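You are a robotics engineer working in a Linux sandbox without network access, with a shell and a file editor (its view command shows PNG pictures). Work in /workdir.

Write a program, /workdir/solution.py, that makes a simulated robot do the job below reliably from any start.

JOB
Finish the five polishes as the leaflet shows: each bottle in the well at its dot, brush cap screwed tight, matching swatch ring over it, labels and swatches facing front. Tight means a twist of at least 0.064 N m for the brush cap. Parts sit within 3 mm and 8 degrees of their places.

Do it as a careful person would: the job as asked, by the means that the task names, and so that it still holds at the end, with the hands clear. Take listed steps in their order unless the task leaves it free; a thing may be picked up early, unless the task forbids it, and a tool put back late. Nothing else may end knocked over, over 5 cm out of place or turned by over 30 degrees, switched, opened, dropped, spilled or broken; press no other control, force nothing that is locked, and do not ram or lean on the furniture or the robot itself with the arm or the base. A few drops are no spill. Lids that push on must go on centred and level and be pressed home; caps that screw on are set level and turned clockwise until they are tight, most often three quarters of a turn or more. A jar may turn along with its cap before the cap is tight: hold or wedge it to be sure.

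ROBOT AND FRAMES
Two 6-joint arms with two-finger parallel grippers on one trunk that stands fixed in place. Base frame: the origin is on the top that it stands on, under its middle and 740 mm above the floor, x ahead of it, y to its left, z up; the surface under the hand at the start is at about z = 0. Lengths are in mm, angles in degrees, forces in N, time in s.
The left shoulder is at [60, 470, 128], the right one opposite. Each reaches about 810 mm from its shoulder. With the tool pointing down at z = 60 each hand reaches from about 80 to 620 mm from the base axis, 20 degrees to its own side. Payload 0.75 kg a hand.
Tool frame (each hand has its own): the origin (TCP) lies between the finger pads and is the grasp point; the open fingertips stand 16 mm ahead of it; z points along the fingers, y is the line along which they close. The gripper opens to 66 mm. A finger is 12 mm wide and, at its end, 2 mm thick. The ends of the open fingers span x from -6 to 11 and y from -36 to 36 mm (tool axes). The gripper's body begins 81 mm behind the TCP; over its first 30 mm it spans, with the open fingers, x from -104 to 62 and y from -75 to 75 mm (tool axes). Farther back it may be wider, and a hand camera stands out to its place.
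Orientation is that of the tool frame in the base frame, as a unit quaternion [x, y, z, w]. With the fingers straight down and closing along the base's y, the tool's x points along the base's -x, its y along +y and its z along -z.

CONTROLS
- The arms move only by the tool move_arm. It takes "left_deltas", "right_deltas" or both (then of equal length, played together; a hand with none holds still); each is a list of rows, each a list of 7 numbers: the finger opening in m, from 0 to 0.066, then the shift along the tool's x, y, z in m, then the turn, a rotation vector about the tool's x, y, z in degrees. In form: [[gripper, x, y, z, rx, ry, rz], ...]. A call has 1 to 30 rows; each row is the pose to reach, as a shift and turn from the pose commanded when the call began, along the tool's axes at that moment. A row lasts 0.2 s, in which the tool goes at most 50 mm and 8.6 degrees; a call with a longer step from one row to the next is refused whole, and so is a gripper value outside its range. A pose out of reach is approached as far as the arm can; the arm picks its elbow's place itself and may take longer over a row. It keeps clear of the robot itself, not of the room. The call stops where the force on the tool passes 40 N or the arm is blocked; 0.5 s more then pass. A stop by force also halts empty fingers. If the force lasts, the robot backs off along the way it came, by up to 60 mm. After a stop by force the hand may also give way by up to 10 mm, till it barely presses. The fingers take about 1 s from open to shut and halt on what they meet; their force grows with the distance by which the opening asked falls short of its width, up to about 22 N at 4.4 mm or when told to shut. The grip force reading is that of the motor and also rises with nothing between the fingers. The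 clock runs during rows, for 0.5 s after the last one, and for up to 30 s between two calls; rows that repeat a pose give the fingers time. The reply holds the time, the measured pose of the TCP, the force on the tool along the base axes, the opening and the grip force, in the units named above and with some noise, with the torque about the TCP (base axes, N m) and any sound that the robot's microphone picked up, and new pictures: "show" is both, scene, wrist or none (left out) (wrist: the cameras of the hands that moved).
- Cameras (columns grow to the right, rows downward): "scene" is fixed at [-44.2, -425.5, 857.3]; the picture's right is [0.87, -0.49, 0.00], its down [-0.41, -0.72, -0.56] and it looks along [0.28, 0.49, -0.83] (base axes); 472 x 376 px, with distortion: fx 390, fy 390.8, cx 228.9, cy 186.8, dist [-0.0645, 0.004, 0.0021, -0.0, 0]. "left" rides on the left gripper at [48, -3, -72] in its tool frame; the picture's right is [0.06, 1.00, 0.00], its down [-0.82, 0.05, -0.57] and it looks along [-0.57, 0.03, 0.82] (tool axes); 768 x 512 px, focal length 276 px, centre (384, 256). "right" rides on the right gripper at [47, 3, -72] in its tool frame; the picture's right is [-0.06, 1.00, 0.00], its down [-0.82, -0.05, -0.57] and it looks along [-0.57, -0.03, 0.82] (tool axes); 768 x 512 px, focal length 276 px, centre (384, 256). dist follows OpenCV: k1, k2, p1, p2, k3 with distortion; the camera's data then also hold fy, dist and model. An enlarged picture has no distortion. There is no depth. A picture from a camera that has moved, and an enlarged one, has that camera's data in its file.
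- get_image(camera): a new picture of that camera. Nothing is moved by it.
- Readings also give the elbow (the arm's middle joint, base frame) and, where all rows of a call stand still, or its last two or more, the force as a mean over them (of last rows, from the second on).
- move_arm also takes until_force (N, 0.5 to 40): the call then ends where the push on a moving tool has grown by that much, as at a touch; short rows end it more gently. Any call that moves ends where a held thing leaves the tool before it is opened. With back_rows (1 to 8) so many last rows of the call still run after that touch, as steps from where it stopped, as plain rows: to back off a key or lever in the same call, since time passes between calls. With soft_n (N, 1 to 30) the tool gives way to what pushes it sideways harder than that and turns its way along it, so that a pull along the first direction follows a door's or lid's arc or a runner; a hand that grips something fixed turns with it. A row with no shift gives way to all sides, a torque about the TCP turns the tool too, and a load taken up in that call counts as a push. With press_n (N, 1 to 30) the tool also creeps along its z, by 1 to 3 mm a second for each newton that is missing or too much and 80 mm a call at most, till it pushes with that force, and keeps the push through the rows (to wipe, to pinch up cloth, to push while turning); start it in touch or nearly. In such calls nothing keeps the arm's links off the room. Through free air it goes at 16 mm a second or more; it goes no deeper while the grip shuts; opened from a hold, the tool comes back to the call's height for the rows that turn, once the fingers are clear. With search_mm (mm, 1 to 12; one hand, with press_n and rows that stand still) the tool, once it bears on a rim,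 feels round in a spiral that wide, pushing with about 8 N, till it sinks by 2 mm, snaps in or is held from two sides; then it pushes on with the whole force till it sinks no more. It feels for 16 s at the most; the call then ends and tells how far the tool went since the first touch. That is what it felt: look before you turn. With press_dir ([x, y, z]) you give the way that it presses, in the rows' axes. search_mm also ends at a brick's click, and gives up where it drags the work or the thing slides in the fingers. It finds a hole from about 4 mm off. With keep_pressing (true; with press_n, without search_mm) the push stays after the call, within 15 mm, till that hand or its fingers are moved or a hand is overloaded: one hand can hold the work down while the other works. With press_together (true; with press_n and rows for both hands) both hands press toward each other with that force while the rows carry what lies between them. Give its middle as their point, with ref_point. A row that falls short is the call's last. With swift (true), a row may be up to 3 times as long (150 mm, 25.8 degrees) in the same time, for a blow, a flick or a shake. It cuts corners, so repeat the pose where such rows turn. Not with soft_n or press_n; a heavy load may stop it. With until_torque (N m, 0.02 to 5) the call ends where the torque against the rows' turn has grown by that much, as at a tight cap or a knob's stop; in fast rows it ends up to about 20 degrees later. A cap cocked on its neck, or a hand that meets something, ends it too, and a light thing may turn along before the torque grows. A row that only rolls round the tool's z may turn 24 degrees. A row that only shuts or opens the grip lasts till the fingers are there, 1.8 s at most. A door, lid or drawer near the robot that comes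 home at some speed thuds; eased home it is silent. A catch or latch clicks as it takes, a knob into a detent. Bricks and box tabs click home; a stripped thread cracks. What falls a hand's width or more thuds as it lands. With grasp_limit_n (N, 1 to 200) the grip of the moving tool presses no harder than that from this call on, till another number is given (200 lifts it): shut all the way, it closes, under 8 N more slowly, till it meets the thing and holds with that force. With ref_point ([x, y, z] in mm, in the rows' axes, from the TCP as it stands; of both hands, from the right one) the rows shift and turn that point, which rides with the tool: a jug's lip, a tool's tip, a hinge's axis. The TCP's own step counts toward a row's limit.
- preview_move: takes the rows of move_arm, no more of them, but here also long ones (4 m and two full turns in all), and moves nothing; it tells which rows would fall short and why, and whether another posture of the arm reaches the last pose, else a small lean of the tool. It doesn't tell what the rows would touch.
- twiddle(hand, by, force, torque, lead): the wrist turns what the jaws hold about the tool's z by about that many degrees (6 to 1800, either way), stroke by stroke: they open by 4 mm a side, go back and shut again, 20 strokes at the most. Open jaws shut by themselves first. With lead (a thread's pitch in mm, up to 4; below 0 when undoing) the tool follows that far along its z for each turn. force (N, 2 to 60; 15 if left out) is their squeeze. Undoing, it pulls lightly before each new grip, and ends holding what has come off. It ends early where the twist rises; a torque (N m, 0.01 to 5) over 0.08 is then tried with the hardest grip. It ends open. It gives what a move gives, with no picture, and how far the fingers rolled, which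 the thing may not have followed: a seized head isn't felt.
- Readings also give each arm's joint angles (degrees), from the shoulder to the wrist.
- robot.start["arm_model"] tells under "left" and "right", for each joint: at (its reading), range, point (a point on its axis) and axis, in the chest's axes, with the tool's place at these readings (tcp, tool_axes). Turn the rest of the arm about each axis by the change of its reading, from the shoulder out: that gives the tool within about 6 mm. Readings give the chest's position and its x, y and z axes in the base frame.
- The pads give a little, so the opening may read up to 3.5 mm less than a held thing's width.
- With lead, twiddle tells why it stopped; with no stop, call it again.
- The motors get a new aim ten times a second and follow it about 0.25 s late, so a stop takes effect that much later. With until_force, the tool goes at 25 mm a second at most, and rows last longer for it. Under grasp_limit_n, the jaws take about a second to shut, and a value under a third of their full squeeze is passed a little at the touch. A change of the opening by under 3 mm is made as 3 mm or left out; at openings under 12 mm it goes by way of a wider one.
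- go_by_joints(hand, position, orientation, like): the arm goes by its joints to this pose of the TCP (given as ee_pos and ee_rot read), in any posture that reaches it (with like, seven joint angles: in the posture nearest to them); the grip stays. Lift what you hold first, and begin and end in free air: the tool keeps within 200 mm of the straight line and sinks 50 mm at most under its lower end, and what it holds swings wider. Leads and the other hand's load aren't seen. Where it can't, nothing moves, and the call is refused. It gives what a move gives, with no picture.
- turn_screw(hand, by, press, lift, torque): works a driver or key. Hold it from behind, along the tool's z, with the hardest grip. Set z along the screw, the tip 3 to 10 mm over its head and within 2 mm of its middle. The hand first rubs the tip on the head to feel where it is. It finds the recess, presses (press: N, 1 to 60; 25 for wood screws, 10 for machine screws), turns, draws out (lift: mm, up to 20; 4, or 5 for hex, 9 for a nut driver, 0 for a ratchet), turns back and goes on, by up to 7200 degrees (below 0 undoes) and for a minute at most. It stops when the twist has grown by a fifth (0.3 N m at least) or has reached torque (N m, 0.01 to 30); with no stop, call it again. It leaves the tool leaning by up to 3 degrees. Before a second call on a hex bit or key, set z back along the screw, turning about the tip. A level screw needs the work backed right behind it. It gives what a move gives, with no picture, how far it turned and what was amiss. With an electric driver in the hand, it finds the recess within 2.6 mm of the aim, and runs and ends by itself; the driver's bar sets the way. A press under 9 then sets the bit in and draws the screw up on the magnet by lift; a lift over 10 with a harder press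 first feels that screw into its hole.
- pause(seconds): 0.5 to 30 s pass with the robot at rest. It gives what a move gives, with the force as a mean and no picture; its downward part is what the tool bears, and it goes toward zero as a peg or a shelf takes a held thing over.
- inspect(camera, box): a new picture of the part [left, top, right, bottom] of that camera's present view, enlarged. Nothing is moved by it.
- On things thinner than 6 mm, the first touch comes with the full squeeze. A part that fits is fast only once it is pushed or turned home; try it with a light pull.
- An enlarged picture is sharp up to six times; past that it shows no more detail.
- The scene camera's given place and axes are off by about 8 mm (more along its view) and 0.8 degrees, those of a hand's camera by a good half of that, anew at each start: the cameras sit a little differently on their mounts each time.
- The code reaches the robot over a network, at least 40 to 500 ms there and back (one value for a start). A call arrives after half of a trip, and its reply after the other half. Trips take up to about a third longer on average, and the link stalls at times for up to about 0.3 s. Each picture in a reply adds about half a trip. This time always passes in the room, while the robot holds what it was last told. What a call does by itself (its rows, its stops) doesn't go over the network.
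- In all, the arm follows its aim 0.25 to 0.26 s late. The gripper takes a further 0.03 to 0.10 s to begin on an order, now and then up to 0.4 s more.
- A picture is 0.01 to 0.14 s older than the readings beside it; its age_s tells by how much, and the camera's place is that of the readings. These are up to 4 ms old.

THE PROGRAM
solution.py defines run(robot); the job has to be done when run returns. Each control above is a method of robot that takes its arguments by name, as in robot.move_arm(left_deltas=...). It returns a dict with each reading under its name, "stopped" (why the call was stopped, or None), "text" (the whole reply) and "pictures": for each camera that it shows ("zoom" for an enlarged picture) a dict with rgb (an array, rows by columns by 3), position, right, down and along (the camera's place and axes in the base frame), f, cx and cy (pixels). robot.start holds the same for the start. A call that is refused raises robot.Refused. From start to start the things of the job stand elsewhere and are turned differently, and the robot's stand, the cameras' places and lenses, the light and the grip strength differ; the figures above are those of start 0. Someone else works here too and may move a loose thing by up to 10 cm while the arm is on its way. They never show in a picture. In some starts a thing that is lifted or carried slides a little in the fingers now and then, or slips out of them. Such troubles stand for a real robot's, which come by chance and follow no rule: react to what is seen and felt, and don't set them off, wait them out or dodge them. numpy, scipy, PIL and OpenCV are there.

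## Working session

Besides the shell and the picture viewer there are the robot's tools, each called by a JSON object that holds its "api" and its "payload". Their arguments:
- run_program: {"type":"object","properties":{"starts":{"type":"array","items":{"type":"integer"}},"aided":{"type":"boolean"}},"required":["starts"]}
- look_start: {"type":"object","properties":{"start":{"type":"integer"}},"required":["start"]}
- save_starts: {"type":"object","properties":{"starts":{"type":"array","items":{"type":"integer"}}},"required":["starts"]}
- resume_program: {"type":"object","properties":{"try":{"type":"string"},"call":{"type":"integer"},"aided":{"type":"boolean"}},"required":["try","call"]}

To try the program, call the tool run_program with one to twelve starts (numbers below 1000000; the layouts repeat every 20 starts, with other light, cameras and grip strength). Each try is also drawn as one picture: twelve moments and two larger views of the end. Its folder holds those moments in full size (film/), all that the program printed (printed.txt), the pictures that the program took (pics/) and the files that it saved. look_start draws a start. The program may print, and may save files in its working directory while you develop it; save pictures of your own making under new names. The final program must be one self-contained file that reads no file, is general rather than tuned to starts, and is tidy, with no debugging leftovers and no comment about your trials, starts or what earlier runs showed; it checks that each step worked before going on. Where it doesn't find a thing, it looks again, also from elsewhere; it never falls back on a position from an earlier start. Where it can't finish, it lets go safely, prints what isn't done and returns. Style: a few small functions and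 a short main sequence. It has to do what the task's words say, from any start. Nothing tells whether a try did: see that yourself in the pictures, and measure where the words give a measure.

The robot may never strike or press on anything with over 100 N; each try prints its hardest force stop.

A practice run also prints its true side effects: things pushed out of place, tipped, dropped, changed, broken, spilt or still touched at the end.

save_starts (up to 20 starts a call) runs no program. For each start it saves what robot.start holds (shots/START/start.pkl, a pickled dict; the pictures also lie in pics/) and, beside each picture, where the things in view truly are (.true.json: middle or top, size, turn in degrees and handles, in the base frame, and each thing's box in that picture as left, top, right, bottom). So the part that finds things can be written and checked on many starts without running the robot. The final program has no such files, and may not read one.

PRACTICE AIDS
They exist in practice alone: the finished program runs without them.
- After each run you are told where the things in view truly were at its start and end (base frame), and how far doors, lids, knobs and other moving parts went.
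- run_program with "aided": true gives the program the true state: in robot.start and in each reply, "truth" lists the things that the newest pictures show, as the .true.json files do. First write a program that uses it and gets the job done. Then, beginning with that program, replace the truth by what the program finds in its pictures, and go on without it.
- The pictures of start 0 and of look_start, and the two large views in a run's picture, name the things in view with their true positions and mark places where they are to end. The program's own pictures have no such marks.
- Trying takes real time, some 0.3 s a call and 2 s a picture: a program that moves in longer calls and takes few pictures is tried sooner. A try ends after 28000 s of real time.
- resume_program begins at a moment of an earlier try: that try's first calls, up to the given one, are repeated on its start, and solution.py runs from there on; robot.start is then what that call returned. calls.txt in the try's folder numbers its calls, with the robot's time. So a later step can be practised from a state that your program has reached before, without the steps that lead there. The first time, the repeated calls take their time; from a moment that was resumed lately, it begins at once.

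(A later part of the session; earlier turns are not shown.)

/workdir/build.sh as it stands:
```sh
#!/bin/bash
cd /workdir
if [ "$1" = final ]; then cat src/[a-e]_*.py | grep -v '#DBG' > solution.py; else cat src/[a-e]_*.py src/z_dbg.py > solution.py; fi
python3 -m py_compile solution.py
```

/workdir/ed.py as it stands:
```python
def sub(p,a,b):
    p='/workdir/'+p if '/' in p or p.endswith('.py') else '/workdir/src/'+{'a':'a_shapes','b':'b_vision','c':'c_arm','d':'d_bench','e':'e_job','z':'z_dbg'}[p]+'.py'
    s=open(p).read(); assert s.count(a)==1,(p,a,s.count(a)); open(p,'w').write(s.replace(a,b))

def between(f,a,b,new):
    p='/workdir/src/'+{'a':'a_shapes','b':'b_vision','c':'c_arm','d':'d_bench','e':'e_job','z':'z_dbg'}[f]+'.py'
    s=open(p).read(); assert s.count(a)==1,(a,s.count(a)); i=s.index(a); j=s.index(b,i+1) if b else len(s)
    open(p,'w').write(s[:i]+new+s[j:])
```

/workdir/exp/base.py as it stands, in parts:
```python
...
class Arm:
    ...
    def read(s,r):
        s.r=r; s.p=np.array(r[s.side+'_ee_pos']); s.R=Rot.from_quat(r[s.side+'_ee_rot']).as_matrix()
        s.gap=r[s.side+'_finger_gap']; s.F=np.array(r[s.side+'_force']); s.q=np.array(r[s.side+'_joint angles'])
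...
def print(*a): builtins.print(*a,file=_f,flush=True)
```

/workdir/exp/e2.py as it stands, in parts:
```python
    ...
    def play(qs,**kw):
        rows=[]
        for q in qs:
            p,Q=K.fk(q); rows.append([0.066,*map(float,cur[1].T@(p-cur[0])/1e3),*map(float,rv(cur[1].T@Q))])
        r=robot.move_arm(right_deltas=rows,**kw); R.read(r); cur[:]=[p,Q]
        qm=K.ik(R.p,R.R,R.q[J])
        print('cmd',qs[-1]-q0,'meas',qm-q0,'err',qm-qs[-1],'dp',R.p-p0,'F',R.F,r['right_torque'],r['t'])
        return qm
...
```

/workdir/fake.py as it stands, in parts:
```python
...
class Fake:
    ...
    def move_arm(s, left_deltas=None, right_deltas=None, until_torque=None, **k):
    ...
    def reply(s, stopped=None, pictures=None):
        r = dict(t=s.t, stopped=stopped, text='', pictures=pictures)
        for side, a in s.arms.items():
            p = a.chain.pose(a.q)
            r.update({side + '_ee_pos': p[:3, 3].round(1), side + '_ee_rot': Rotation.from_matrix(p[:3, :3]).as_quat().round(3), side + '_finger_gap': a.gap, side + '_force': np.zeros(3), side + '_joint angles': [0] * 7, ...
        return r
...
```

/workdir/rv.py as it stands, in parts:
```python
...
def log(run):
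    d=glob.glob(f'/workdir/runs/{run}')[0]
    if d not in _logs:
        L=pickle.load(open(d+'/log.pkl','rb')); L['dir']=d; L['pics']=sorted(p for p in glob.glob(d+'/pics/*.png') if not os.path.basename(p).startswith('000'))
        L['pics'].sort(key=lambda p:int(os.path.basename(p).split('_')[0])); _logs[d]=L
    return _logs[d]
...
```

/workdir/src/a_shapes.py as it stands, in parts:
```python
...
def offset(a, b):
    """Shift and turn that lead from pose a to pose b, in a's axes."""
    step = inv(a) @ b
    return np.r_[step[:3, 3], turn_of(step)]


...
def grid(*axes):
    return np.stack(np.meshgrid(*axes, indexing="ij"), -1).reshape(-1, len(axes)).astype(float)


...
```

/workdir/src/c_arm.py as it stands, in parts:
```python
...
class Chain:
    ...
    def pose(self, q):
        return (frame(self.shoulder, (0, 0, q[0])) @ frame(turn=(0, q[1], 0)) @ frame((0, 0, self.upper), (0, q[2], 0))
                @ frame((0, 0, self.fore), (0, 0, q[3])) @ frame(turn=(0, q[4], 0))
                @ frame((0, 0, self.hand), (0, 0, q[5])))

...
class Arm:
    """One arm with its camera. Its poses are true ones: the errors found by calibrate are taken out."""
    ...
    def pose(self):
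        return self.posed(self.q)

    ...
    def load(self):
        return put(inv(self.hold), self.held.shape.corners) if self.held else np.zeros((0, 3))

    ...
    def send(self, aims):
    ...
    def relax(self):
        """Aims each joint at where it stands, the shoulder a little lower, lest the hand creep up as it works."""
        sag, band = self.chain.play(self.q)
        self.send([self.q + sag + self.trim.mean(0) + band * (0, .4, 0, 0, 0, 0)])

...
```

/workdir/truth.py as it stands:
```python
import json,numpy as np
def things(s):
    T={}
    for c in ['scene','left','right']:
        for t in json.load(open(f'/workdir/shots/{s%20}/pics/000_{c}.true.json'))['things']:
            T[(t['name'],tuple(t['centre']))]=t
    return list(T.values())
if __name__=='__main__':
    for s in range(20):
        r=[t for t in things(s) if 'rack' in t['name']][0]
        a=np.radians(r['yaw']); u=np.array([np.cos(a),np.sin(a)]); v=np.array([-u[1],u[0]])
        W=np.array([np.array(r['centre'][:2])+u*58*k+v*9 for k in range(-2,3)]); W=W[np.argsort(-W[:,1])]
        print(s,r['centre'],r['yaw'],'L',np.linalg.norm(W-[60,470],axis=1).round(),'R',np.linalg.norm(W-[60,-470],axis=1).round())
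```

```bash
cd /workdir && cat src/a_shapes.py
```

```text
"""Finishes five nail polishes: bottles into the rack, brush caps screwed on, swatch rings over them.

Poses are 4 x 4 matrices in the base frame; lengths are in mm and angles in degrees.
"""
import copy
from contextlib import suppress
from functools import cache

import cv2
import numpy as np
from numpy.linalg import inv, norm
from scipy.optimize import least_squares
from scipy.spatial.transform import Rotation


# ---------------------------------------------------------------- geometry

def frame(at=(0, 0, 0), turn=(0, 0, 0)):
    pose = np.eye(4)
    pose[:3, :3] = cv2.Rodrigues(np.radians(np.array(turn, float)))[0]
    pose[:3, 3] = at
    return pose


def spin(angle):
    return frame(turn=(0, 0, angle))


def raised(pose, height):
    return frame((0, 0, height)) @ pose


def turned(pose, about, yaw):
    return frame(about, (0, 0, yaw)) @ frame(np.negative(about)) @ pose


def bearing(way):
    return np.degrees(np.arctan2(way[1], way[0]))


def put(pose, points):
    return np.asarray(points, float) @ pose[:3, :3].T + pose[:3, 3]


def turn_of(pose):
    return Rotation.from_matrix(pose[:3, :3]).as_rotvec(degrees=True)


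def offset(a, b):
    """Shift and turn that lead from pose a to pose b, in a's axes."""
    step = inv(a) @ b
    return np.r_[step[:3, 3], turn_of(step)]


def yaw_of(pose):
    return np.degrees(np.arctan2(pose[1, 0] - pose[0, 1], pose[0, 0] + pose[1, 1]))


def tilt_of(pose):
    return np.degrees(np.arccos(np.clip(pose[2, 2], -1, 1)))


def level(pose):
    """The pose set upright on the spot."""
    return frame(pose[:3, 3], (0, 0, yaw_of(pose)))


def on_table(pose):
    return raised(level(pose), -pose[2, 3])


def grid(*axes):
    return np.stack(np.meshgrid(*axes, indexing="ij"), -1).reshape(-1, len(axes)).astype(float)


def span(reach, step):
    return np.arange(-(reach // step), reach // step + 1) * step


# ---------------------------------------------------------------- shapes
# Edges are rows of point and direction, in the thing's own frame. Its front is at -y.

BOARD, HOLDER = 6, 38


def hoop(radius, z, count=24, at=(0, 0)):
    angle = np.arange(count) * 2 * np.pi / count
    x, y, zero = np.cos(angle), np.sin(angle), np.zeros(count)
    return np.c_[at[0] + radius * x, at[1] + radius * y, np.add(z, zero), -y, x, zero]


def line(a, b, count):
    a, step = np.array(a, float), np.subtract(b, a)
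    return np.c_[a + np.linspace(.1, .9, count)[:, None] * step, np.tile(step / norm(step), (count, 1))]


def oblong(x, y, z, count, at=(0, 0)):
    corners = np.array([[-x, -y, z], [x, -y, z], [x, y, z], [-x, y, z]]) + [*at, 0]
    return np.vstack([line(corners[i - 1], corners[i], count[i % 2]) for i in range(4)])


def rounded_square(half, z):
    corner = hoop(5, z, 12, (half - 5, half - 5))[:4, :3]
    return np.vstack([put(spin(angle), corner) for angle in (0, 90, 180, 270)])


def outline(corners, eye, count):
    """Edges spread evenly along the silhouette of a convex body."""
    rays = corners - eye
    ahead = rays.mean(0) / norm(rays.mean(0))
    across = np.cross(ahead, (.3, .5, .8))
    flat = rays @ np.c_[across, np.cross(ahead, across)] / (rays @ ahead)[:, None]
    hull = cv2.convexHull(flat.astype("f4") * 1000, returnPoints=False).ravel()
    hull = np.r_[hull, hull[0]]
    way = np.r_[0, np.cumsum(norm(np.diff(flat[hull], axis=0), axis=1))]
    index, share = np.divmod(np.interp((np.arange(count) + .5) * way[-1] / count, way, range(len(way))), 1)
    index = index.astype(int)
    steps = np.diff(corners[hull], axis=0)[index]
    return np.c_[corners[hull][index] + steps * share[:, None], steps / norm(steps, axis=1)[:, None]]


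def near_side(edges, eye):
    return edges[((eye - edges[:, :3])[:, :2] * edges[:, :2]).sum(1) > 0]


def standing(height):
    return frame((0, 0, height))


def lying(height, tilt=90):
    return frame((0, 0, height), (tilt, 0, 0))


# A shape lists where its colour shows (painted), how it rests as a rule (stance) and after a fall, and how it is held:
# the spot on the pads that meets its axis, the height of the fingertips, and the tool's turns and leans.


class Bottle:
    name, width, height, neck = "bottle", 30, 36, 47
    body = np.vstack([rounded_square(*ring) for ring in ((12.55, 0), (14.8, 1.8), (14.8, 34.6), (13.5, 36))])
    solids = body, hoop(6.5, (neck, height) * 6, 12)[:, :3]
    corners = np.vstack(solids)
    painted = hoop(11, height - 3, 12)[:, :3]
    middle, yaws = (0, 0, 26), np.arange(0, 90, 10)
    stance, fallen = standing(BOARD), [standing(10), lying(22), lying(6, 17), lying(6, 17) @ spin(45), lying(16, 25)]
    pad, tips, turns, leans, lying_leans = (3, 0, 6), 18, np.arange(0, 360, 90), (0, 10, 20), (-42, 46, 52, 90, -90)
    label = grid((-8, -4, 0, 4, 8), [-15.2], (17, 20, 23, 26, 29, 31))

    @staticmethod
    def edges(eye):
        return np.vstack([outline(Bottle.body, eye, 60), hoop(6.08, Bottle.neck), hoop(4.37, Bottle.neck),
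                          near_side(hoop(6.08, Bottle.height), eye)])


class LyingBottle(Bottle):
    """The neck tells which way it points."""
    painted, middle = grid((-7, 7), (-7, 7), (7, 13)), (0, 0, 16)

    @staticmethod
    def edges(eye):
        neck = outline(np.vstack([hoop(6.3, z)[:, :3] for z in (Bottle.height, Bottle.neck)]), eye, 40)
        edges = np.vstack([neck, hoop(4.37, Bottle.neck)]) if eye[2] > Bottle.neck + .3 * norm(eye) else neck
        past = (edges[:, 2:3] - Bottle.height) / np.maximum(edges[:, 2:3] - eye[2], 1e-3)
        off_axis = abs(edges[:, :2] + past * (eye[:2] - edges[:, :2])).max(1)
        return np.vstack([outline(Bottle.body, eye, 60), edges[off_axis > min(14, np.median(off_axis))]])


class Cap:
    name, width, height, brush = "cap", 18, 34, 28
    body = np.vstack([hoop(*ring, 32)[:, :3] for ring in ((9, 0), (9, 31.6), (7.2, height))])
    solids = body, hoop(2.5, (-brush, 0) * 4, 8)[:, :3]
    corners = np.vstack(solids)
    painted = grid((-3, 3), (-3, 3), (12, 22, 32))
    middle, yaws = (0, 0, 22), [0]
    stance = standing(HOLDER)
    fallen = [stance, lying(BOARD + 9), lying(30), lying(HOLDER + 9), lying(25, 115), lying(35, 135), lying(20, 70)]
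    pad, tips, turns, leans, lying_leans = (3, 0, 6), 9, np.arange(0, 360, 15), (15, 25, 35, 45, 55), (55, 65, 90, -90, 115)

    @staticmethod
    def edges(eye):
        top = [hoop(7.2, Cap.height, 32)] if eye[2] > Cap.height + 10 else []
        return np.vstack([outline(Cap.body, eye, 56), *top])


class LyingCap(Cap):
    """The stem tells which way it points."""
    stem = np.vstack([hoop(1.4, -15, 12), hoop(1.4, -3, 12)])[:, :3]
    painted = grid((-8.2, -7.2, -1, 1, 7.2, 8.2), [0], (4, 12, 22, 29))

    @staticmethod
    def edges(eye):
        body = Cap.edges(eye)
        return np.vstack([body[body[:, 2] > .5], near_side(hoop(9, 0), eye), outline(LyingCap.stem, eye, 20)])


class HeldCap(Cap):
    """The brush tells how it sits in the fingers."""
    tuft = np.vstack([hoop(*ring, 16)[:, :3] for ring in ((2.05, -16), (2.5, -23.5), (.9, -28.3))])

    @staticmethod
    def edges(eye):
        tuft = outline(HeldCap.tuft, eye, 30)
        return np.vstack([outline(Cap.body, eye, 130), hoop(7.2, Cap.height, 32),
                          tuft[tuft[:, 2] < -9 * (eye[2] + 15) / norm(eye[:2]) - 1]])


class CappedBottle(Bottle):
    solids = Bottle.body, Cap.body + (0, 0, Bottle.height + 2)
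    corners, painted = np.vstack(solids), np.vstack([Bottle.painted, Cap.painted + (0, 0, Bottle.height)])
    fallen = [standing(10), lying(22), lying(14, 16), lying(16, 24), lying(18, 32), lying(20, 40)]

    @staticmethod
    def edges(eye):
        return np.vstack([outline(solid, eye, 50) for solid in CappedBottle.solids])


class Ring:
    name, width, height = "ring", 27, 9
    egg = np.array([(7 * x * (1 - .2 * z), 0, 12.8 * z) for x, z in hoop(1, 0)[:, :2]])
    body = np.vstack([egg + (0, -13.3, 13), egg + (0, -15.6, 13), .42 * egg + (0, -17.1, 13)])
    solids = np.vstack([hoop(13.5, 0), hoop(13.5, height)])[:, :3], body
    corners = np.vstack(solids)
    painted = grid((-3, 0, 3), [-14.8], (13, 17, 20))
    middle, yaws = (0, -15, 14), np.arange(0, 360, 10)
    stance, fallen = standing(BOARD), [standing(4), standing(21), lying(10, 22), lying(10, -22)]
    pad, tips, turns, leans, lying_leans = (4, 0, 12), 1.5, (75, 90, 105, 255, 270, 285), (0, 10, 20), ()

    @staticmethod
    def edges(eye):
        hoops = np.vstack([hoop(13.5, Ring.height, 36), hoop(9.75, Ring.height, 36), near_side(hoop(13.5, 0), eye)])
        rays = eye - hoops[:, :3]
        x, _, z = (hoops[:, :3] + rays * (-14.4 - hoops[:, 1:2]) / rays[:, 1:2]).T
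        behind_swatch = (eye[1] < -14.4) & (np.hypot(x / 7.3, (z - 13) / 13.5) < 1)
        return np.vstack([hoops[~behind_swatch], outline(Ring.body, eye, 28)])


class Swatch(Ring):
    """It alone tells how the ring is turned."""
    painted = .8 * Ring.egg + (0, -14.5, 13)

    @staticmethod
    def edges(eye):
        return outline(Ring.body, eye, 48)


def seen_as(shape, pose):
    return {Bottle: LyingBottle, Cap: LyingCap}.get(shape, shape) if tilt_of(pose) > 45 else shape


class Rack:
    half, floor = np.array([150, 38.4, 21]), 9.3
    colours = ("red", "yellow", "teal", "purple", "pink")
    dots, wells = grid(span(116, 58), [-24.6], [21]), grid(span(116, 58), [6.4], [floor])
    top = np.vstack([hoop(8.7, 21, 24, dot[:2]) for dot in dots] + [oblong(*half, (8, 30))]
                    + [oblong(15.85, 15.85, 21, (6, 6), well[:2]) for well in wells])

    @staticmethod
    def edges(eye):
        return Rack.top


class Leaflet:
    """It leans back behind the rack. Its frame is at the middle of its foot, with z up along the sheet."""
    lean, corners = frame(turn=(0, 30, 0)), [(0, -213, 0), (150, 213, 320)]
    rules = np.vstack([line((0, y, 0), (0, y, 270), 12) for y in (-211, -68, 68, 211)]
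                      + [line((0, -211, z), (0, 211, z), count) for z, count in ((0, 40), (143, 16))])
    painted = grid([0], span(190, 38), (20, 110))

    @staticmethod
    def edges(eye):
        return Leaflet.rules


class Fingers:
    """The gripper, in the tool frame."""
    tip, open = 16, 66

    @staticmethod
    def corners(gap):
        """One finger's outline: up its inner edge, across its tip and down its ridge."""
        return np.array([[-10.4, 2.3, -14], [-.83, 0, 16], [9.08, 0, 15.9], [9.08, 1.38, 15.9],
                         [13.16, 9.84, -4.1]]) + (0, gap / 2, 0)

    @staticmethod
    def edges(eye):
        pairs = [Fingers.corners(Fingers.open) * (1, side, 1) for side in (1, -1)]
        return np.vstack([line(c[i], c[i + 1], 14) for c in pairs for i in (0, 1, 3)])

    @staticmethod
    @cache
    def bulk(gap):
        """Points on the outside of the fingers, the body and the cameras."""
        back = np.array([0, 6, 13, 20, 30, 45, 60])
        fingers = [np.c_[-.8 - .32 * back + x * (9.9 + .52 * back), side * (gap / 2 + y * (1.4 + .42 * back)), 16 - back]
                   for x in (0, .5, 1) for y in (0, 1) for side in (1, -1)]
        return np.vstack(fingers + [grid((40, 62), (-10, 10), (-62, -85)), grid((-28, 28), span(75, 25), (-81, -111)),
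                                    grid((-60, -85, -110), span(32, 32), (-109, -153)), hoop(40, -190, 8)[:, :3]])

    @staticmethod
    def shadow(gap):
        """Points round all that one finger hides from the hand's camera."""
        root = np.array([[-34, 8, -88], [-34, 90, -88], [17, 20, -24], [12, 90, -34]]) + (0, gap / 2, 0)
        return np.vstack([Fingers.corners(gap), root])
```

```bash
cd /workdir && cat src/b_vision.py
```

```text
# ---------------------------------------------------------------- vision

# Hue, its tolerance, and least saturation.
PAINTS = {"red": (359, 7, .6), "yellow": (49, 10, .5), "teal": (178, 20, .35), "purple": (274, 20, .35),
          "pink": (333, 19, .25), "gold": (33, 15, .42)}
# Slack of a fit: shifts along and turns about the part's own axes.
STANDING, LOOSE, FALLEN, FLAT = (3, 3, 3, .5, .5, 4), (3, 3, 3, 3, 3, 4), (8, 8, 8, 8, 8, 8), (8, .3, 8, .1, 8, .1)


class View:
    """A picture with the pose of its camera. It keeps track of which of its pixels have a clear sight."""

    def __init__(self, picture, camera, zoom=1):
        self.rgb, self.zoom = picture["rgb"], zoom
        self.image = cv2.GaussianBlur(self.rgb.astype("f4"), (0, 0), .7)
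        self.camera, self.focal = camera, picture["f"]
        self.centre = np.array([picture["cx"], picture["cy"]], float)
        self.hsv = cv2.cvtColor(self.image / 255, cv2.COLOR_RGB2HSV)
        self.clear = np.zeros(self.image.shape[:2], "f4")
        self.clear[3:-3, 3:-3] = 1
        coarse = cv2.GaussianBlur(self.rgb.astype("f4"), (0, 0), .7 * zoom)
        dx, dy = (cv2.Sobel(coarse, -1, *order) * zoom / 8 for order in ((1, 0), (0, 1)))
        slopes = np.dstack([(dx * dx - dy * dy).sum(2), 2 * (dx * dy).sum(2)])
        self.grain = cv2.GaussianBlur(slopes / ((dx * dx + dy * dy).sum(2)[..., None] + 20), (0, 0), zoom)

    def pixels(self, points):
        seen = (points - self.camera[:3, 3]) @ self.camera[:3, :3]
        return seen[..., :2] / np.maximum(seen[..., 2:], 1) * self.focal + self.centre

    def at_height(self, pixels, z):
        rays = (pixels - self.centre) / self.focal @ self.camera[:3, :2].T + self.camera[:3, 2]
        return self.camera[:3, 3] + rays * (z - self.camera[2, 3]) / np.minimum(rays[..., 2:], -1e-3)

    def scale(self, point):
        """Pixels per mm at that point."""
        return self.focal / max((point - self.camera[:3, 3]) @ self.camera[:3, 2], 1)

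    def eye(self, pose):
        return put(inv(pose), self.camera[:3, 3])

    def without(self, solids):
        """The view less what these convex bodies cover."""
        view = copy.copy(self)
        view.clear = self.clear.copy()
        for corners in solids:
            hull = cv2.convexHull(np.clip(self.pixels(corners), -9000, 9000).astype("i4"))
            cv2.fillConvexPoly(view.clear, hull, 0)
            cv2.polylines(view.clear, [hull], True, 0, int(2 + 3 * self.zoom))
        return view

    def paint(self, colour, leeway=0):
        hue, saturation, value = cv2.split(self.hsv)
        if colour == "white":
            return ((saturation < np.where(abs(hue - 30) < 13, .42, .2)) & (value > .3)).astype("f4")
        aim, tolerance, least = PAINTS[colour]
        near = abs((hue - aim + 180) % 360 - 180) < tolerance + leeway
        return (near & (saturation > least) & (value > .08)).astype("f4")

    def trace(self, pose, edges):
        """Where the edges fall in the picture, and their normals there."""
        spots = self.pixels(put(pose, edges[:, :3]))
        along = self.pixels(put(pose, edges[:, :3] + .1 * edges[:, 3:])) - spots
        return spots, along[:, ::-1] * (1, -1) / (norm(along, axis=1)[:, None] + 1e-9)


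def sample(image, spots):
    spots = np.clip(spots, -9, 9999).astype("f4")
    found = cv2.remap(image, spots.reshape(-1, *spots.shape[-2:]), None, cv2.INTER_LINEAR)
    return found.reshape(spots.shape[:-1] + image.shape[2:])


def visible_edges(view, shape, pose, floor):
    edges = shape.edges(view.eye(pose))
    return edges[put(pose, edges[:, :3])[:, 2] > floor]


def match(view, shape, poses, shifts, paint=None, floor=-np.inf, least=.6):
    """Of all these poses, each shifted in all these ways, the one whose edges and colour suit the picture best."""
    best, best_pose = -1, poses[0]
    for pose in poses:
        edges = visible_edges(view, shape, pose, floor)
        x, y = view.trace(pose, edges)[1].T
        spots = view.pixels(put(pose, edges[:, :3]) + shifts[:, None])
        clear = sample(view.clear, spots)
        scores = ((sample(view.grain, spots) * np.c_[x * x - y * y, 2 * x * y]).sum(2) * clear).sum(1)
        scores /= np.maximum(clear.sum(1), min(least * len(edges), 45))
        if paint is not None:
            scores += .3 * sample(paint, view.pixels(put(pose, shape.painted) + shifts[:, None])).mean(1)
        if scores.max() > best:
            best, best_pose = scores.max(), frame(shifts[scores.argmax()]) @ pose
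    return best_pose


def nearest_edges(view, spots, normals, reach):
    """How far along each normal the picture has an edge, and whether it has one."""
    steps = span(reach + 1, .5)
    colours = sample(view.image, spots[:, None] + steps[:, None] * normals[:, None])
    slope = norm(colours[:, 2:] - colours[:, :-2], axis=2)
    before, here, after = slope[:, :-2], slope[:, 1:-1], slope[:, 2:]
    peaks = np.where((here >= before) & (here > after) & (here > 4), np.sqrt(here), 0)
    pick = np.arange(len(spots)), (peaks * np.exp(-(steps[2:-2] / reach) ** 2)).argmax(1)
    fine = (after - before)[pick] / np.maximum(2 * (2 * here - before - after)[pick], 1e-6)
    return steps[2:-2][pick[1]] + .5 * np.clip(fine, -.5, .5), peaks[pick] > 0


def refine(view, shape, pose, slack, floor=-np.inf, start=4, least=.6, axes=None):
    """Fits the pose to edges up to start pixels away, within the slack (shift and turn in its own or the given axes).

    Gives the pose and the share of its edges that the picture bears out; less if under the least share is in sight.
    """
    first, turned = pose, np.kron(np.eye(2), np.eye(3) if axes is None else axes[:3, :3].T @ pose[:3, :3])
    stiffness = turned.T / np.square(slack) @ turned
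    for reach in np.geomspace(start * view.zoom, 1.25 + .25 * view.zoom, int(start + view.zoom)):
        edges = visible_edges(view, shape, pose, floor)
        spots, normals = view.trace(pose, edges)
        clear = sample(view.clear, spots) > .5
        misses, found = nearest_edges(view, spots, normals, reach)
        into_camera = inv(view.camera) @ pose
        seen = put(into_camera, edges[:, :3])
        pull = np.c_[normals, -(normals * (spots - view.centre)).sum(1) / view.focal] * view.focal
        pull = pull / np.maximum(seen[:, 2:], 1) @ into_camera[:3, :3]
        slopes = np.c_[pull, np.radians(np.cross(edges[:, :3], pull))]
        step, gone = np.zeros(6), offset(first, pose)
        for _ in range(4):
            weighted = slopes.T * (clear * found / (1 + (2 * (misses - slopes @ step) / reach) ** 2) ** 2)
            step = np.linalg.solve(weighted @ slopes + stiffness, weighted @ misses - stiffness @ gone)
        pose = pose @ frame(step[:3], step[3:])
    borne_out = clear & found & (abs(misses - slopes @ step) < .55 + .25 * view.zoom)
    return pose, borne_out.sum() / max(clear.sum(), least * len(edges), 1)


def patches(view, paint, z, apart):
    """The middles of the patches of a paint on the table, as points at height z; the broadest come first."""
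    ground = view.at_height(np.dstack(np.indices(paint.shape)[::-1]), z)
    near = norm((ground - view.camera[:3, 3])[..., :2], axis=2) < 1.6 * (view.camera[2, 3] - z)
    paint = paint * view.clear * near * (ground[..., 0] < 540) * (abs(ground[..., 1]) < 590)
    depth, points = cv2.GaussianBlur(cv2.distanceTransform(paint.astype("u1"), cv2.DIST_L2, 3), (0, 0), 1), []
    for _ in range(25):
        _, deepest, _, pixel = cv2.minMaxLoc(depth)
        point = ground[pixel[::-1]]
        if deepest < 1:
            break
        cv2.circle(depth, pixel, int(max(apart * view.scale(point), 1.5 * deepest + 3)), 0, -1)
        if deepest > view.scale(point):
            points.append(point)
    return points


def painted_share(view, shape, pose, paint):
    spots = view.pixels(put(pose, shape.painted))
    clear = sample(view.clear, spots)
    return (sample(paint, spots) * clear).sum() / max(clear.sum(), len(spots) / 4)


def face_swatch(view, pose, paint):
    """The ring's pose turned to suit its swatch, if that is in sight."""
    if sample(view.clear, view.trace(pose, Swatch.edges(view.eye(pose)))[0]).mean() < .35:
        return pose
    pose = match(view, Swatch, [pose @ spin(angle) for angle in span(39, 1.5)], np.zeros((1, 3)), 3 * paint)
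    return refine(view, Swatch, pose, (.01, .01, .5, .01, .01, 2), start=1.5)[0]


def track(view, shape, paint, poses, reach, slack=STANDING, floor=-np.inf, least=.6):
    """The part's pose within reach of one of these, and how well it fits (0 to 1)."""
    shape, tilt = seen_as(shape, poses[0]), tilt_of(poses[0])
    paint = np.maximum(paint, view.paint("gold")) if shape is CappedBottle else paint
    flat = shape is LyingCap and abs(tilt - 90) < 3
    slack = FLAT if flat else np.maximum(slack, LOOSE) if tilt > 4 else slack
    step = max(2.5 * view.zoom / view.scale(poses[0][:3, 3]), reach / 14)
    ray = view.camera[:3, 3] - put(poses[0], shape.middle)
    heights = span(5, step) if ray[2] < .62 * norm(ray) and not flat else [0]
    pose = match(view, shape, poses, grid(span(reach, step), span(reach, step), heights), paint, floor)
    pose, fit = refine(view, shape, pose, slack, floor, least=least)
    if shape is Ring:
        pose, fit = refine(view, shape, face_swatch(view, pose, paint), (*slack[:5], .5), floor, 2, least)
    if shape is LyingCap:
        poses = [turned(pose, put(pose, shape.middle), yaw) for yaw in span(9, 1.5)]
        pose = match(view, shape, poses, grid(span(2.5, .5), span(2.5, .5), [0]), 4 * view.paint("gold", 8), floor)
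        pose, fit = refine(view, shape, pose, slack, floor, 2, least)
        pose, fit = pose @ spin(-np.degrees(np.arctan2(pose[2, 0], pose[2, 1]))), fit * (1 if flat else .85)
    DBG.fit(view, shape, pose, fit, floor)  #DBG
    return pose, fit * min(1, painted_share(view, shape, pose, paint) / .6)


def spot(view, shape, colour, stances, slack, count):
    """The pose and fit of the part that suits best, in one of these stances, one of so many patches of its colour."""
    paint, found = view.paint(colour), [(None, 0)]
    for stance in stances:
        middle = put(stance, seen_as(shape, stance).middle)
        yaw_sets = [shape.yaws] if tilt_of(stance) < 1 else np.arange(0, 360, 10).reshape(4, -1)
        for point in patches(view, paint, middle[2], .8 * shape.width)[:count]:
            for yaws in yaw_sets:
                poses = [frame(point, (0, 0, yaw)) @ frame(-middle) @ stance for yaw in yaws]
                found.append(track(view, shape, paint, poses, 8 if shape is Ring else 18, slack))
    return max(found, key=lambda hit: hit[1])


def spot_rack(view):
    """The rack's pose from its row of dots, and how well it fits. The view's camera may be well off."""
    blobs = [patches(view, view.paint(colour), Rack.half[2], 10)[:6] for colour in Rack.colours]
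    rows = []
    for i, j in [(i, j) for i in range(5) for j in range(i + 1, 5)]:
        for a, b in [(a, b) for a in blobs[i] for b in blobs[j] if 46 < norm(b - a) / (j - i) < 70]:
            expected = [a + (b - a) * (k - i) / (j - i) for k in range(5)]
            row = {k: p for k in range(5) for p in blobs[k] if norm(p - expected[k]) < 7}
            if len(row) >= 3 and not any(str(row) == str(other) for other in rows):
                rows.append(row)
    fits = [fit_dots(view, row) for row in sorted(rows, key=len, reverse=True)[:4]]
    return max(fits, key=lambda hit: hit[1], default=(None, 0))


def fit_dots(view, row):
    dots, points = Rack.dots[list(row)], np.array(list(row.values()))
    along = spin(bearing(points[-1] - points[0]))
    guess = frame((points - put(along, dots)).mean(0)) @ along
    slack = np.array([30, 30, 12, 3, 3, 10])
    step = least_squares(lambda s: np.r_[(view.pixels(put(guess @ frame(s[:3], s[3:]), dots))
                                          - view.pixels(points)).ravel(), s / slack], np.zeros(6)).x
    return refine(view, Rack, guess @ frame(step[:3], step[3:]), slack, start=6)


def spot_leaflet(view, rack):
    """The leaflet's pose, somewhere behind the rack, and how well it fits."""
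    poses = [frame((rack[0, 3] + 135, rack[1, 3] + 25, 0), (0, 0, yaw)) @ Leaflet.lean for yaw in span(12, 1.5)]
    pose = match(view, Leaflet, poses, grid(span(75, 3), span(84, 3), [0]), view.paint("white"), least=.4)
    return refine(view, Leaflet, pose, (3, 3, 3, .5, .5, 2), start=3, least=.3)


def spot_fingers(views, mount):
    """The open fingers' pose in the frame that the mount is given in. They are what stays dark in all views."""
    brightest = np.max([view.rgb for view in views], axis=0)
    lens = {"f": views[0].focal, "cx": views[0].centre[0], "cy": views[0].centre[1]}
    dark = np.where(brightest.max(2, keepdims=True) < .55 * np.median(brightest[:200].max(2)), 0, [200] * 3)
    shifts = grid(span(14, 1), span(12, 1), span(18, 1.5))
    pose = match(View({"rgb": dark, **lens}, mount), Fingers, [np.eye(4)], shifts)
    return refine(View({"rgb": brightest, **lens}, mount), Fingers, pose, (5, 5, 5, .3, .3, .3))[0]


def rim_over_shoulder(view, cap, colour):
    """How high the cap's rim is over the bottle's shoulder: the way down the near side of the neck to the paint."""
    depths = np.arange(36, 3.5, -.25)
    points = put(frame(cap[:3, 3], (0, 0, bearing((view.camera - cap)[:3, 3]))), grid([6.1], (-1.5, 0, 1.5), -depths))
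    painted = np.cumsum(sample(view.paint(colour), view.pixels(points)).reshape(3, -1).mean(0) - .5)
    return depths[(painted - np.minimum.accumulate(painted)).argmax()]


def label_share(view, pose):
    """How white the bottle's front is where the label belongs; 0 if the view doesn't show that face."""
    eye = view.eye(pose) - Bottle.label.mean(0)
    spots = view.pixels(put(pose, Bottle.label))
    if -eye[1] < .2 * norm(eye) or sample(view.clear, spots).mean() < .8:
        return 0
    return sample(view.paint("white"), spots).mean()
```

```bash
cd /workdir && grep -h "TEXT" runs/028_start*/log.txt | sed 's/^.*TEXT //' | cut -c1-170 | sort | uniq -c | sort -rn | head -20; grep -c TEXT runs/028_start*/log.txt; grep -n "def move_arm" -A32 fake.py | head -70
```

```text
      2 left hand out of reach, approached as far as the arm can: row 1 (row 1: the arm is stretched; short by 22.0 mm and 2.0 degrees)
      1 left hand out of reach, approached as far as the arm can: row 3 (row 3: the arm would meet the robot's body; short by 5.0 mm and 0.0 degrees)
      1 left hand out of reach, approached as far as the arm can: row 2 (row 2: the arm would meet the robot's body; short by 4.0 mm and 0.0 degrees)
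      1 left hand out of reach, approached as far as the arm can: row 2 (row 2: joint 3 at its end (1 is at the shoulder); short by 32.0 mm and 3.0 degrees)
      1 left hand out of reach, approached as far as the arm can: row 2 (row 2: joint 3 at its end (1 is at the shoulder); short by 29.0 mm and 4.0 degrees)
      1 left hand out of reach, approached as far as the arm can: row 1 (row 1: the arm is stretched; short by 30.0 mm and 2.0 degrees)
      1 left hand out of reach, approached as far as the arm can: row 1 (row 1: the arm is stretched; short by 21.0 mm and 1.0 degrees)
      1 left hand out of reach, approached as far as the arm can: row 1 (row 1: the arm is stretched; short by 11.0 mm and 1.0 degrees)
      1 left hand out of reach, approached as far as the arm can: row 1 (row 1: joint 3 at its end (1 is at the shoulder); short by 5.0 mm and 1.0 degrees)
runs/028_start368/log.txt:0
runs/028_start369/log.txt:0
runs/028_start370/log.txt:0
runs/028_start371/log.txt:0
runs/028_start372/log.txt:0
runs/028_start373/log.txt:0
runs/028_start374/log.txt:0
runs/028_start375/log.txt:0
runs/028_start376/log.txt:0
runs/028_start377/log.txt:0
runs/028_start381/log.txt:0
runs/028_start387/log.txt:10
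46:    def move_arm(s, left_deltas=None, right_deltas=None, until_torque=None, **k):
47-        side = 'left' if left_deltas is not None else 'right'; rows = np.array(left_deltas or right_deltas); a = s.arms[side]; stopped = None
48-        if 'press_n' in k: rows = np.array([np.r_[rows[0, 0], np.array(k['press_dir']) * .002 * i, 0, 0, 0] for i in range(1, 9)])
49-        steps = np.diff(np.vstack([np.zeros(7), rows]), axis=0)[:, 1:]
50-        if len(rows) > 30 or len(rows) < 1 or rows[:, 0].max() > .066 or rows[:, 0].min() < 0: raise Refused('rows %d' % len(rows))
51-        for i, st in enumerate(steps):
52-            if norm(st[:3]) > .05 or norm(st[3:]) > (24 if norm(st[:5]) < 1e-9 else 8.6): print('REFUSED', i, st); raise Refused('long row')
53-        p0 = a.chain.pose(a.aim); a.tz = 0
54-        for row in rows:
55-            s.t += .2; aim = a.chain.joints(p0 @ frame(row[1:4] * 1000, row[4:]))
56-            if (aim < Chain.low - 8).any() or (aim > Chain.high + 8).any(): print('LIMIT', side, aim)
57-            a.aim = aim; sag, band = a.chain.play(aim); q5 = a.q[5]
58-            a.q = np.clip(a.q, aim - sag - band, aim - sag + band) + s.rng.normal(size=6) * .02 * (abs(row[1:]).max() > 0); t = a.thing
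59-            if t:
60-                if t.shape is Cap and t.on:
61-                    t.turned += max(a.q[5] - q5, 0); a.tz = .065 if t.turned < 720 else .25
62-                    if until_torque and t.turned > 720: stopped = 'torque'; a.aim = a.q; break
63-                    t.pose[2, 3] = s.support(t)
64-                else:
65-                    t.pose = s.true(a) @ inv(t.hold); pen = s.support(t) - t.pose[2, 3]
66-                    if pen > 0: a.q = a.chain.joints(raised(s.true(a), pen)) - a.err; t.pose = s.true(a) @ inv(t.hold)
67-                    if t.shape is Cap:
68-                        for b in s.things:
69-                            if b.shape is Bottle and norm((b.pose - t.pose)[:2, 3]) < 3 and t.pose[2, 3] < b.pose[2, 3] + 42.5: t.on = b
70-                    if s.events.get(('drop', s.grabs)) and t.pose[2, 3] > 70:
71-                        s.events.pop(('drop', s.grabs)); a.thing = None; a.gap = 0; stopped = 'the held thing left the tool'; a.aim = a.q; print('DROP', t.shape.name)
72-                        t.pose = frame((*t.pose[:2, 3] + s.rng.normal(size=2) * 10, 0), (0, 0, s.rng.uniform(0, 360))) @ (standing(6) if t.shape is Ring else lying(14 if t.shape is Cap else 21)); break
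73-        o = rows[-1, 0] * 1000
74-        if a.thing and o > a.gap + 1:
75-            t, a.thing = a.thing, None; t.pose = level(t.pose) if tilt_of(t.pose) < 45 else t.pose; t.pose[2, 3] = s.support(t); r = put(inv(s.rack), t.pose[:3, 3])
76-            if t.shape is Bottle and t.pose[2, 3] == 9.3:
77-                w = Rack.wells[abs(Rack.wells[:, 0] - r[0]).argmin()]; t.pose[:3, 3] = put(s.rack, w + np.clip(r - w, -.9, .9))
78-            for b in s.things:
```

```bash
cd /workdir && cat /tmp/dr2.py; python3 - <<'E'
import pickle,glob,numpy as np
np.set_printoptions(precision=2,suppress=True,linewidth=200)
for d in sorted(glob.glob('runs/028_start*')):
    L=pickle.load(open(d+'/log.pkl','rb'))['moves']
    out=[]
    for side in ('left','right'):
        T=np.array([m['trim'].mean(0) for m in L if m['side']==side])
        out.append(abs(T).max(0))
    print(d[-3:],*out)
E
```

```text
exec(open('/workdir/rv.py').read())
np.set_printoptions(precision=1)
for d in sorted(glob.glob('/workdir/runs/%s_start*'%sys.argv[1])):
    run=os.path.basename(d); b,_=bench_at(run,5); ls=lines(run); out=''
    A=[(float(l.split()[0]),l.split()[4]) for l in ls if 'anchored' in l]
    ts=[float(l.split()[0]) for l in ls if '===== screw' in l][0]; tr=[float(l.split()[0]) for l in ls if '===== hang' in l][0]
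    for side in ('left','right'):
        ch=getattr(b,side).chain; E=[]
        for m in log(run)['moves']:
            if m['side']==side and m['n']>3 and not m['touching'] and m['q'][2]>40:
                sag,band=ch.play(m['q']); s=np.sign(m['aims'][-1]-m['aims'][-2])
                E.append(np.r_[m['t'],(ch.pose(m['q']+sag+band*s)-ch.pose(m['aims'][-1]))[:3,3]])
        E=np.array(E); first=min([t for t,s in A if s==side and t>ts]+[tr])
        for name,a,z in (('early',0,ts),('prescrew',ts,first-30),('rings',tr,9999)):
            x=E[(E[:,0]>a)&(E[:,0]<z),1:]; out+=' %s %s'%(side[0]+name[0],np.median(x,0) if len(x) else '-')
    print(run[-3:],''.join(s[0] for t,s in A),out)
368 [0.2  0.33 0.56 0.35 0.29 0.33] [0.19 0.83 1.23 0.27 0.58 0.43]
369 [0.23 0.42 0.76 0.28 0.75 0.23] [0.2  1.22 2.   0.33 1.16 0.53]
370 [0.3  0.41 0.61 0.47 0.47 0.55] [0.41 1.54 2.   0.35 1.33 0.73]
371 [0.15 0.55 0.61 0.44 0.34 0.21] [0.34 1.09 2.   0.23 0.95 0.5 ]
372 [0.31 0.39 0.75 0.32 0.43 0.36] [0.54 1.08 2.   0.5  1.23 0.96]
373 [0.21 0.41 0.46 0.42 0.27 0.27] [0.09 0.51 1.22 0.24 0.36 0.41]
374 [0.25 0.29 0.79 0.2  0.6  0.23] [0.4  1.88 2.   0.45 1.66 0.84]
375 [0.34 0.35 1.21 0.27 0.73 0.23] [0.43 1.78 2.   0.37 1.39 0.44]
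376 [0.08 1.29 1.99 0.12 0.8  0.25] [0.35 0.45 0.88 0.4  0.3  0.57]
377 [0.17 0.56 1.49 0.13 0.7  0.22] [0.17 1.04 1.87 0.39 0.83 0.27]
381 [0.44 0.51 0.87 0.34 0.86 0.38] [0.75 2.   2.   0.33 1.92 0.76]
387 [1.14 2.   2.   1.4  2.   1.65] [0.26 0.52 0.82 0.36 0.36 0.32]
```

```bash
cd /workdir && python3 - <<'E'
from ed import sub, between
sub('c','''        self.trim, self.adrift = np.zeros((2, 6)), True
        picture''','''        self.trim, self.adrift, self.other = np.zeros((2, 6)), True, None
        picture''')
sub('c','''        for first in range(0, len(poses), 26):''','''        for first in range(0, len(poses), 24):''')
sub('c','''poses[first:first + 26]''','''poses[first:first + 24]''')
sub('c','''-1, 1), -2, 2)
''','''-1, 1), -2, 2)
                self.adrift |= abs(self.trim.mean(0)).max() > 1.3
''')
between('c','''    def send(self, aims):''','''    def relax(self):''','''    def send(self, aims):
        start, steps = self.chain.pose(self.aim), [np.zeros(6)]
        for aim in aims:
            step = offset(start, self.chain.pose(aim))
            count = int(max(norm((step - steps[-1]).reshape(2, 3), axis=1) / (49, 8.4))) + 1
            steps.extend(np.linspace(steps[-1], step, count + 1)[1:])
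        self.play_rows(steps[1:], aims[-1])

    def play_rows(self, steps, aim, **options):
        """Plays steps that lead to this aim. A stop leaves both arms aiming at about where they stand."""
        rows = [[self.opening / 1000, *(float(x) / 1000 for x in step[:3]), *map(float, step[3:])] for step in steps]
        self.read(self.robot.move_arm(**{self.side + "_deltas": rows}, **options))
        self.aim = aim
        if self.reply["stopped"] or "out of reach" in self.reply["text"]:
            self.aim = self.q + self.chain.play(self.q)[0]
            self.adrift = self.other.adrift = True

''')
sub('c','''        self.aim = self.aim + (0, 0, 0, 0, 0, angle)
        self.play_rows([(0, 0, 0, 0, 0, angle * (k + 1) / count) for k in range(count)], **options)
''','''        self.play_rows([turn * (k + 1) / count for k in range(count)], self.aim + turn, **options)
''')
sub('c','''        count = int(abs(angle) / step) + 1
''','''        turn, count = np.array([0, 0, 0, 0, 0, angle]), int(abs(angle) / step) + 1
''')
sub('c','''self.play_rows(np.zeros((2, 6)), grasp_limit_n=force)''','''self.play_rows(np.zeros((2, 6)), self.aim, grasp_limit_n=force)''')
sub('d','''Arm(robot, "right", self.headroom)
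''','''Arm(robot, "right", self.headroom)
        self.left.other, self.right.other = self.right, self.left
''')
sub('d','''        other = self.right if arm is self.left else self.left
''','''        other = arm.other
''')
E
grep -n "text" fake.py | head; ./build.sh && time python3 fake.py 0 2>&1 | tail -30; grep -c TROUBLE fake/0/log.txt; grep anchored fake/0/log.txt | cut -c1-150 | head -20
```

```text
95:        r = dict(t=s.t, stopped=stopped, text='', pictures=pictures)
things 15
Traceback (most recent call last):
  File "<string>", line 1816, in run
  File "<string>", line 1770, in run
  File "<string>", line 1742, in work_through
  File "<string>", line 1727, in attempt
  File "<string>", line 1785, in note
RuntimeError: enough troubles

0 sim 2305 wall 139 calls 1414
13
   0 c1 v-1 anchored left [0. 0. 0. 0. 0. 0.] [ 0.04  0.07 -2.47 -0.1   1.48 -0.45] None
   3 c3 v-1 anchored right [0. 0. 0. 0. 0. 0.] [ 0.02 -0.54 -0.56 -0.04  0.12  0.13] None
 559 c335 v75 anchored right [ 0.   -0.02  0.03  0.01 -0.03  0.02] [ 0.13 -2.67 -0.96 -0.05 -0.26  0.07] None
 625 c368 v79 anchored right [-0.    0.03 -0.06  0.01  0.06 -0.  ] [ 0.18 -3.11 -0.65 -0.09 -0.64  0.19] None
 640 c375 v81 anchored left [0. 0. 0. 0. 0. 0.] [ 0.19 -0.69 -0.71 -0.23  0.28  0.12] None
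 699 c402 v83 anchored left [ 0.02 -0.01  0.02 -0.05 -0.01  0.1 ] [ 0.08 -2.68 -0.85  0.2  -0.39 -0.04] None
 768 c433 v87 anchored left [ 0.01 -0.01  0.02 -0.02 -0.05  0.  ] [ 0.15 -2.36 -0.78  0.14 -0.28  0.17] None
 841 c467 v91 anchored left [ 0.01 -0.01  0.01 -0.02 -0.04 -0.  ] [ 0.1  -2.14 -0.61 -0.13 -0.39  0.15] None
 854 c473 v93 anchored right [0. 0. 0. 0. 0. 0.] [-0.06 -0.68  0.13  0.22  0.3   0.1 ] None
real	2m19.564s
user	2m20.591s
sys	0m2.529s
```

```bash
cd /workdir && grep TROUBLE fake/0/log.txt | cut -c1-120 | head -14; grep -B6 -A2 "robot's body" runs/028_start387/log.txt | cut -c1-220 | head -30
```

```text
 929 c511 v101 TROUBLE the ring is not down on its bottle
1014 c575 v134 TROUBLE the pink ring is nowhere to be seen
1104 c640 v167 TROUBLE the pink ring is nowhere to be seen
1195 c705 v200 TROUBLE the pink ring is nowhere to be seen
1286 c770 v233 TROUBLE the pink ring is nowhere to be seen
1426 c839 v246 TROUBLE the ring is not down on its bottle
1544 c917 v283 TROUBLE the teal ring is nowhere to be seen
1672 c1000 v323 TROUBLE the teal ring is nowhere to be seen
1800 c1082 v362 TROUBLE the teal ring is nowhere to be seen
1929 c1164 v401 TROUBLE the teal ring is nowhere to be seen
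2110 c1277 v443 TROUBLE the pink ring is nowhere to be seen
2205 c1344 v477 TROUBLE the pink ring is nowhere to be seen
2295 c1408 v509 TROUBLE the pink ring is nowhere to be seen
1080 c655 v105 settle 4 [0.51 0.64 0.11]
1081 c656 v105 lowered -4 [0.01 2.81 7.13] [-1.3, -4.0, 16.4]
1087 c660 v106 see pink ring 0.83 [-0.01  0.74 -1.13  0.07  0.28  3.44]
1087 c660 v106 PLAN pink ring 1 17.39 left lean 0.00 [-84.86  41.84  76.77   2.75  60.17   1.06]
1095 c663 v107 see pink ring 0.79 [-1.61 -1.88  1.5  -0.09  0.33 -4.5 ]
1099 c665 v107 settle 1 [ 0.14 -0.03  2.07]
1100 c666 v107 TEXT left hand out of reach, approached as far as the arm can: row 3 (row 3: the arm would meet the robot's body; short by 5.0 mm and 0.0 degrees)
1100 c666 v107 surround [-0.27  0.4   5.63]
1105 c671 v107 settle 4 [ 0.27 -0.79 -5.23]
--
1169 c704 v113 settle 2 [-0.43 -0.3  -0.78]
1170 c705 v113 lowered -4 [0.2  0.77 6.9 ] [0.7, -0.3, 19.0]
1176 c709 v114 see purple ring 0.87 [ 0.28  0.35 -0.62 -0.78  0.26  1.79]
1176 c709 v114 PLAN purple ring 1 19.22 left lean 0.00 [-84.71  41.45  77.37   2.42  58.75   3.2 ]
1185 c712 v115 see purple ring 0.88 [-1.38 -1.98  1.07  0.19  0.13 -3.49]
1192 c718 v115 settle 4 [-0.2  -2.67  1.66]
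1194 c719 v115 TEXT left hand out of reach, approached as far as the arm can: row 2 (row 2: the arm would meet the robot's body; short by 4.0 mm and 0.0 degrees)
1194 c719 v115 surround [-0.66  7.5   3.16]
1199 c724 v115 settle 4 [ 0.16 -3.94 -4.06]
```

```bash
cd /workdir && python3 - <<'E'
from ed import sub, between
sub('d','grid((130, 185), (0,','grid((150, 190), (0,')
sub('d','[(-45, -45, 0), (45, 45, 900)]','[(-55, -55, 0), (55, 55, 900)]')
E
./build.sh; rm -rf src_bak_029; cp -r src src_bak_029; grep -h "END" runs/02[678]_start*/log.txt | awk '{print $6,$7}' | tr -d '[]' | awk '$1<200 && $1>100{print int($1/10)*10, int($2/10)*10}' | sort | uniq -c | sort -rn | head; grep -h "calibrated right" runs/028_start*/log.txt | sed 's/.*\] \[\([^]]*\)\] \([-0-9.]*\)$/\1 \2/'; df -h /workdir | tail -1
```

```text
     31 190 0
     20 130 0
     16 180 0
      9 190 -10
      8 160 0
      4 170 10
      3 110 0
      1 190 10
      1 180 160
      1 180 150
299.24  37.62 -96.95
350.37  62.6  -94.73
305.91  68.41 -71.37
271.54  48.25 -96.08
346.87 -24.99 -82.85
332.56  41.55 -87.53
376.09 -64.25 -87.40
315.98  68.97 -74.78
321.91 -56.03 89.98
357.58 -26.83 -91.03
305.85  47.82 -92.84
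414.41   1.47 84.25
/dev/vda        252G  3.5G   78G   5% /
```

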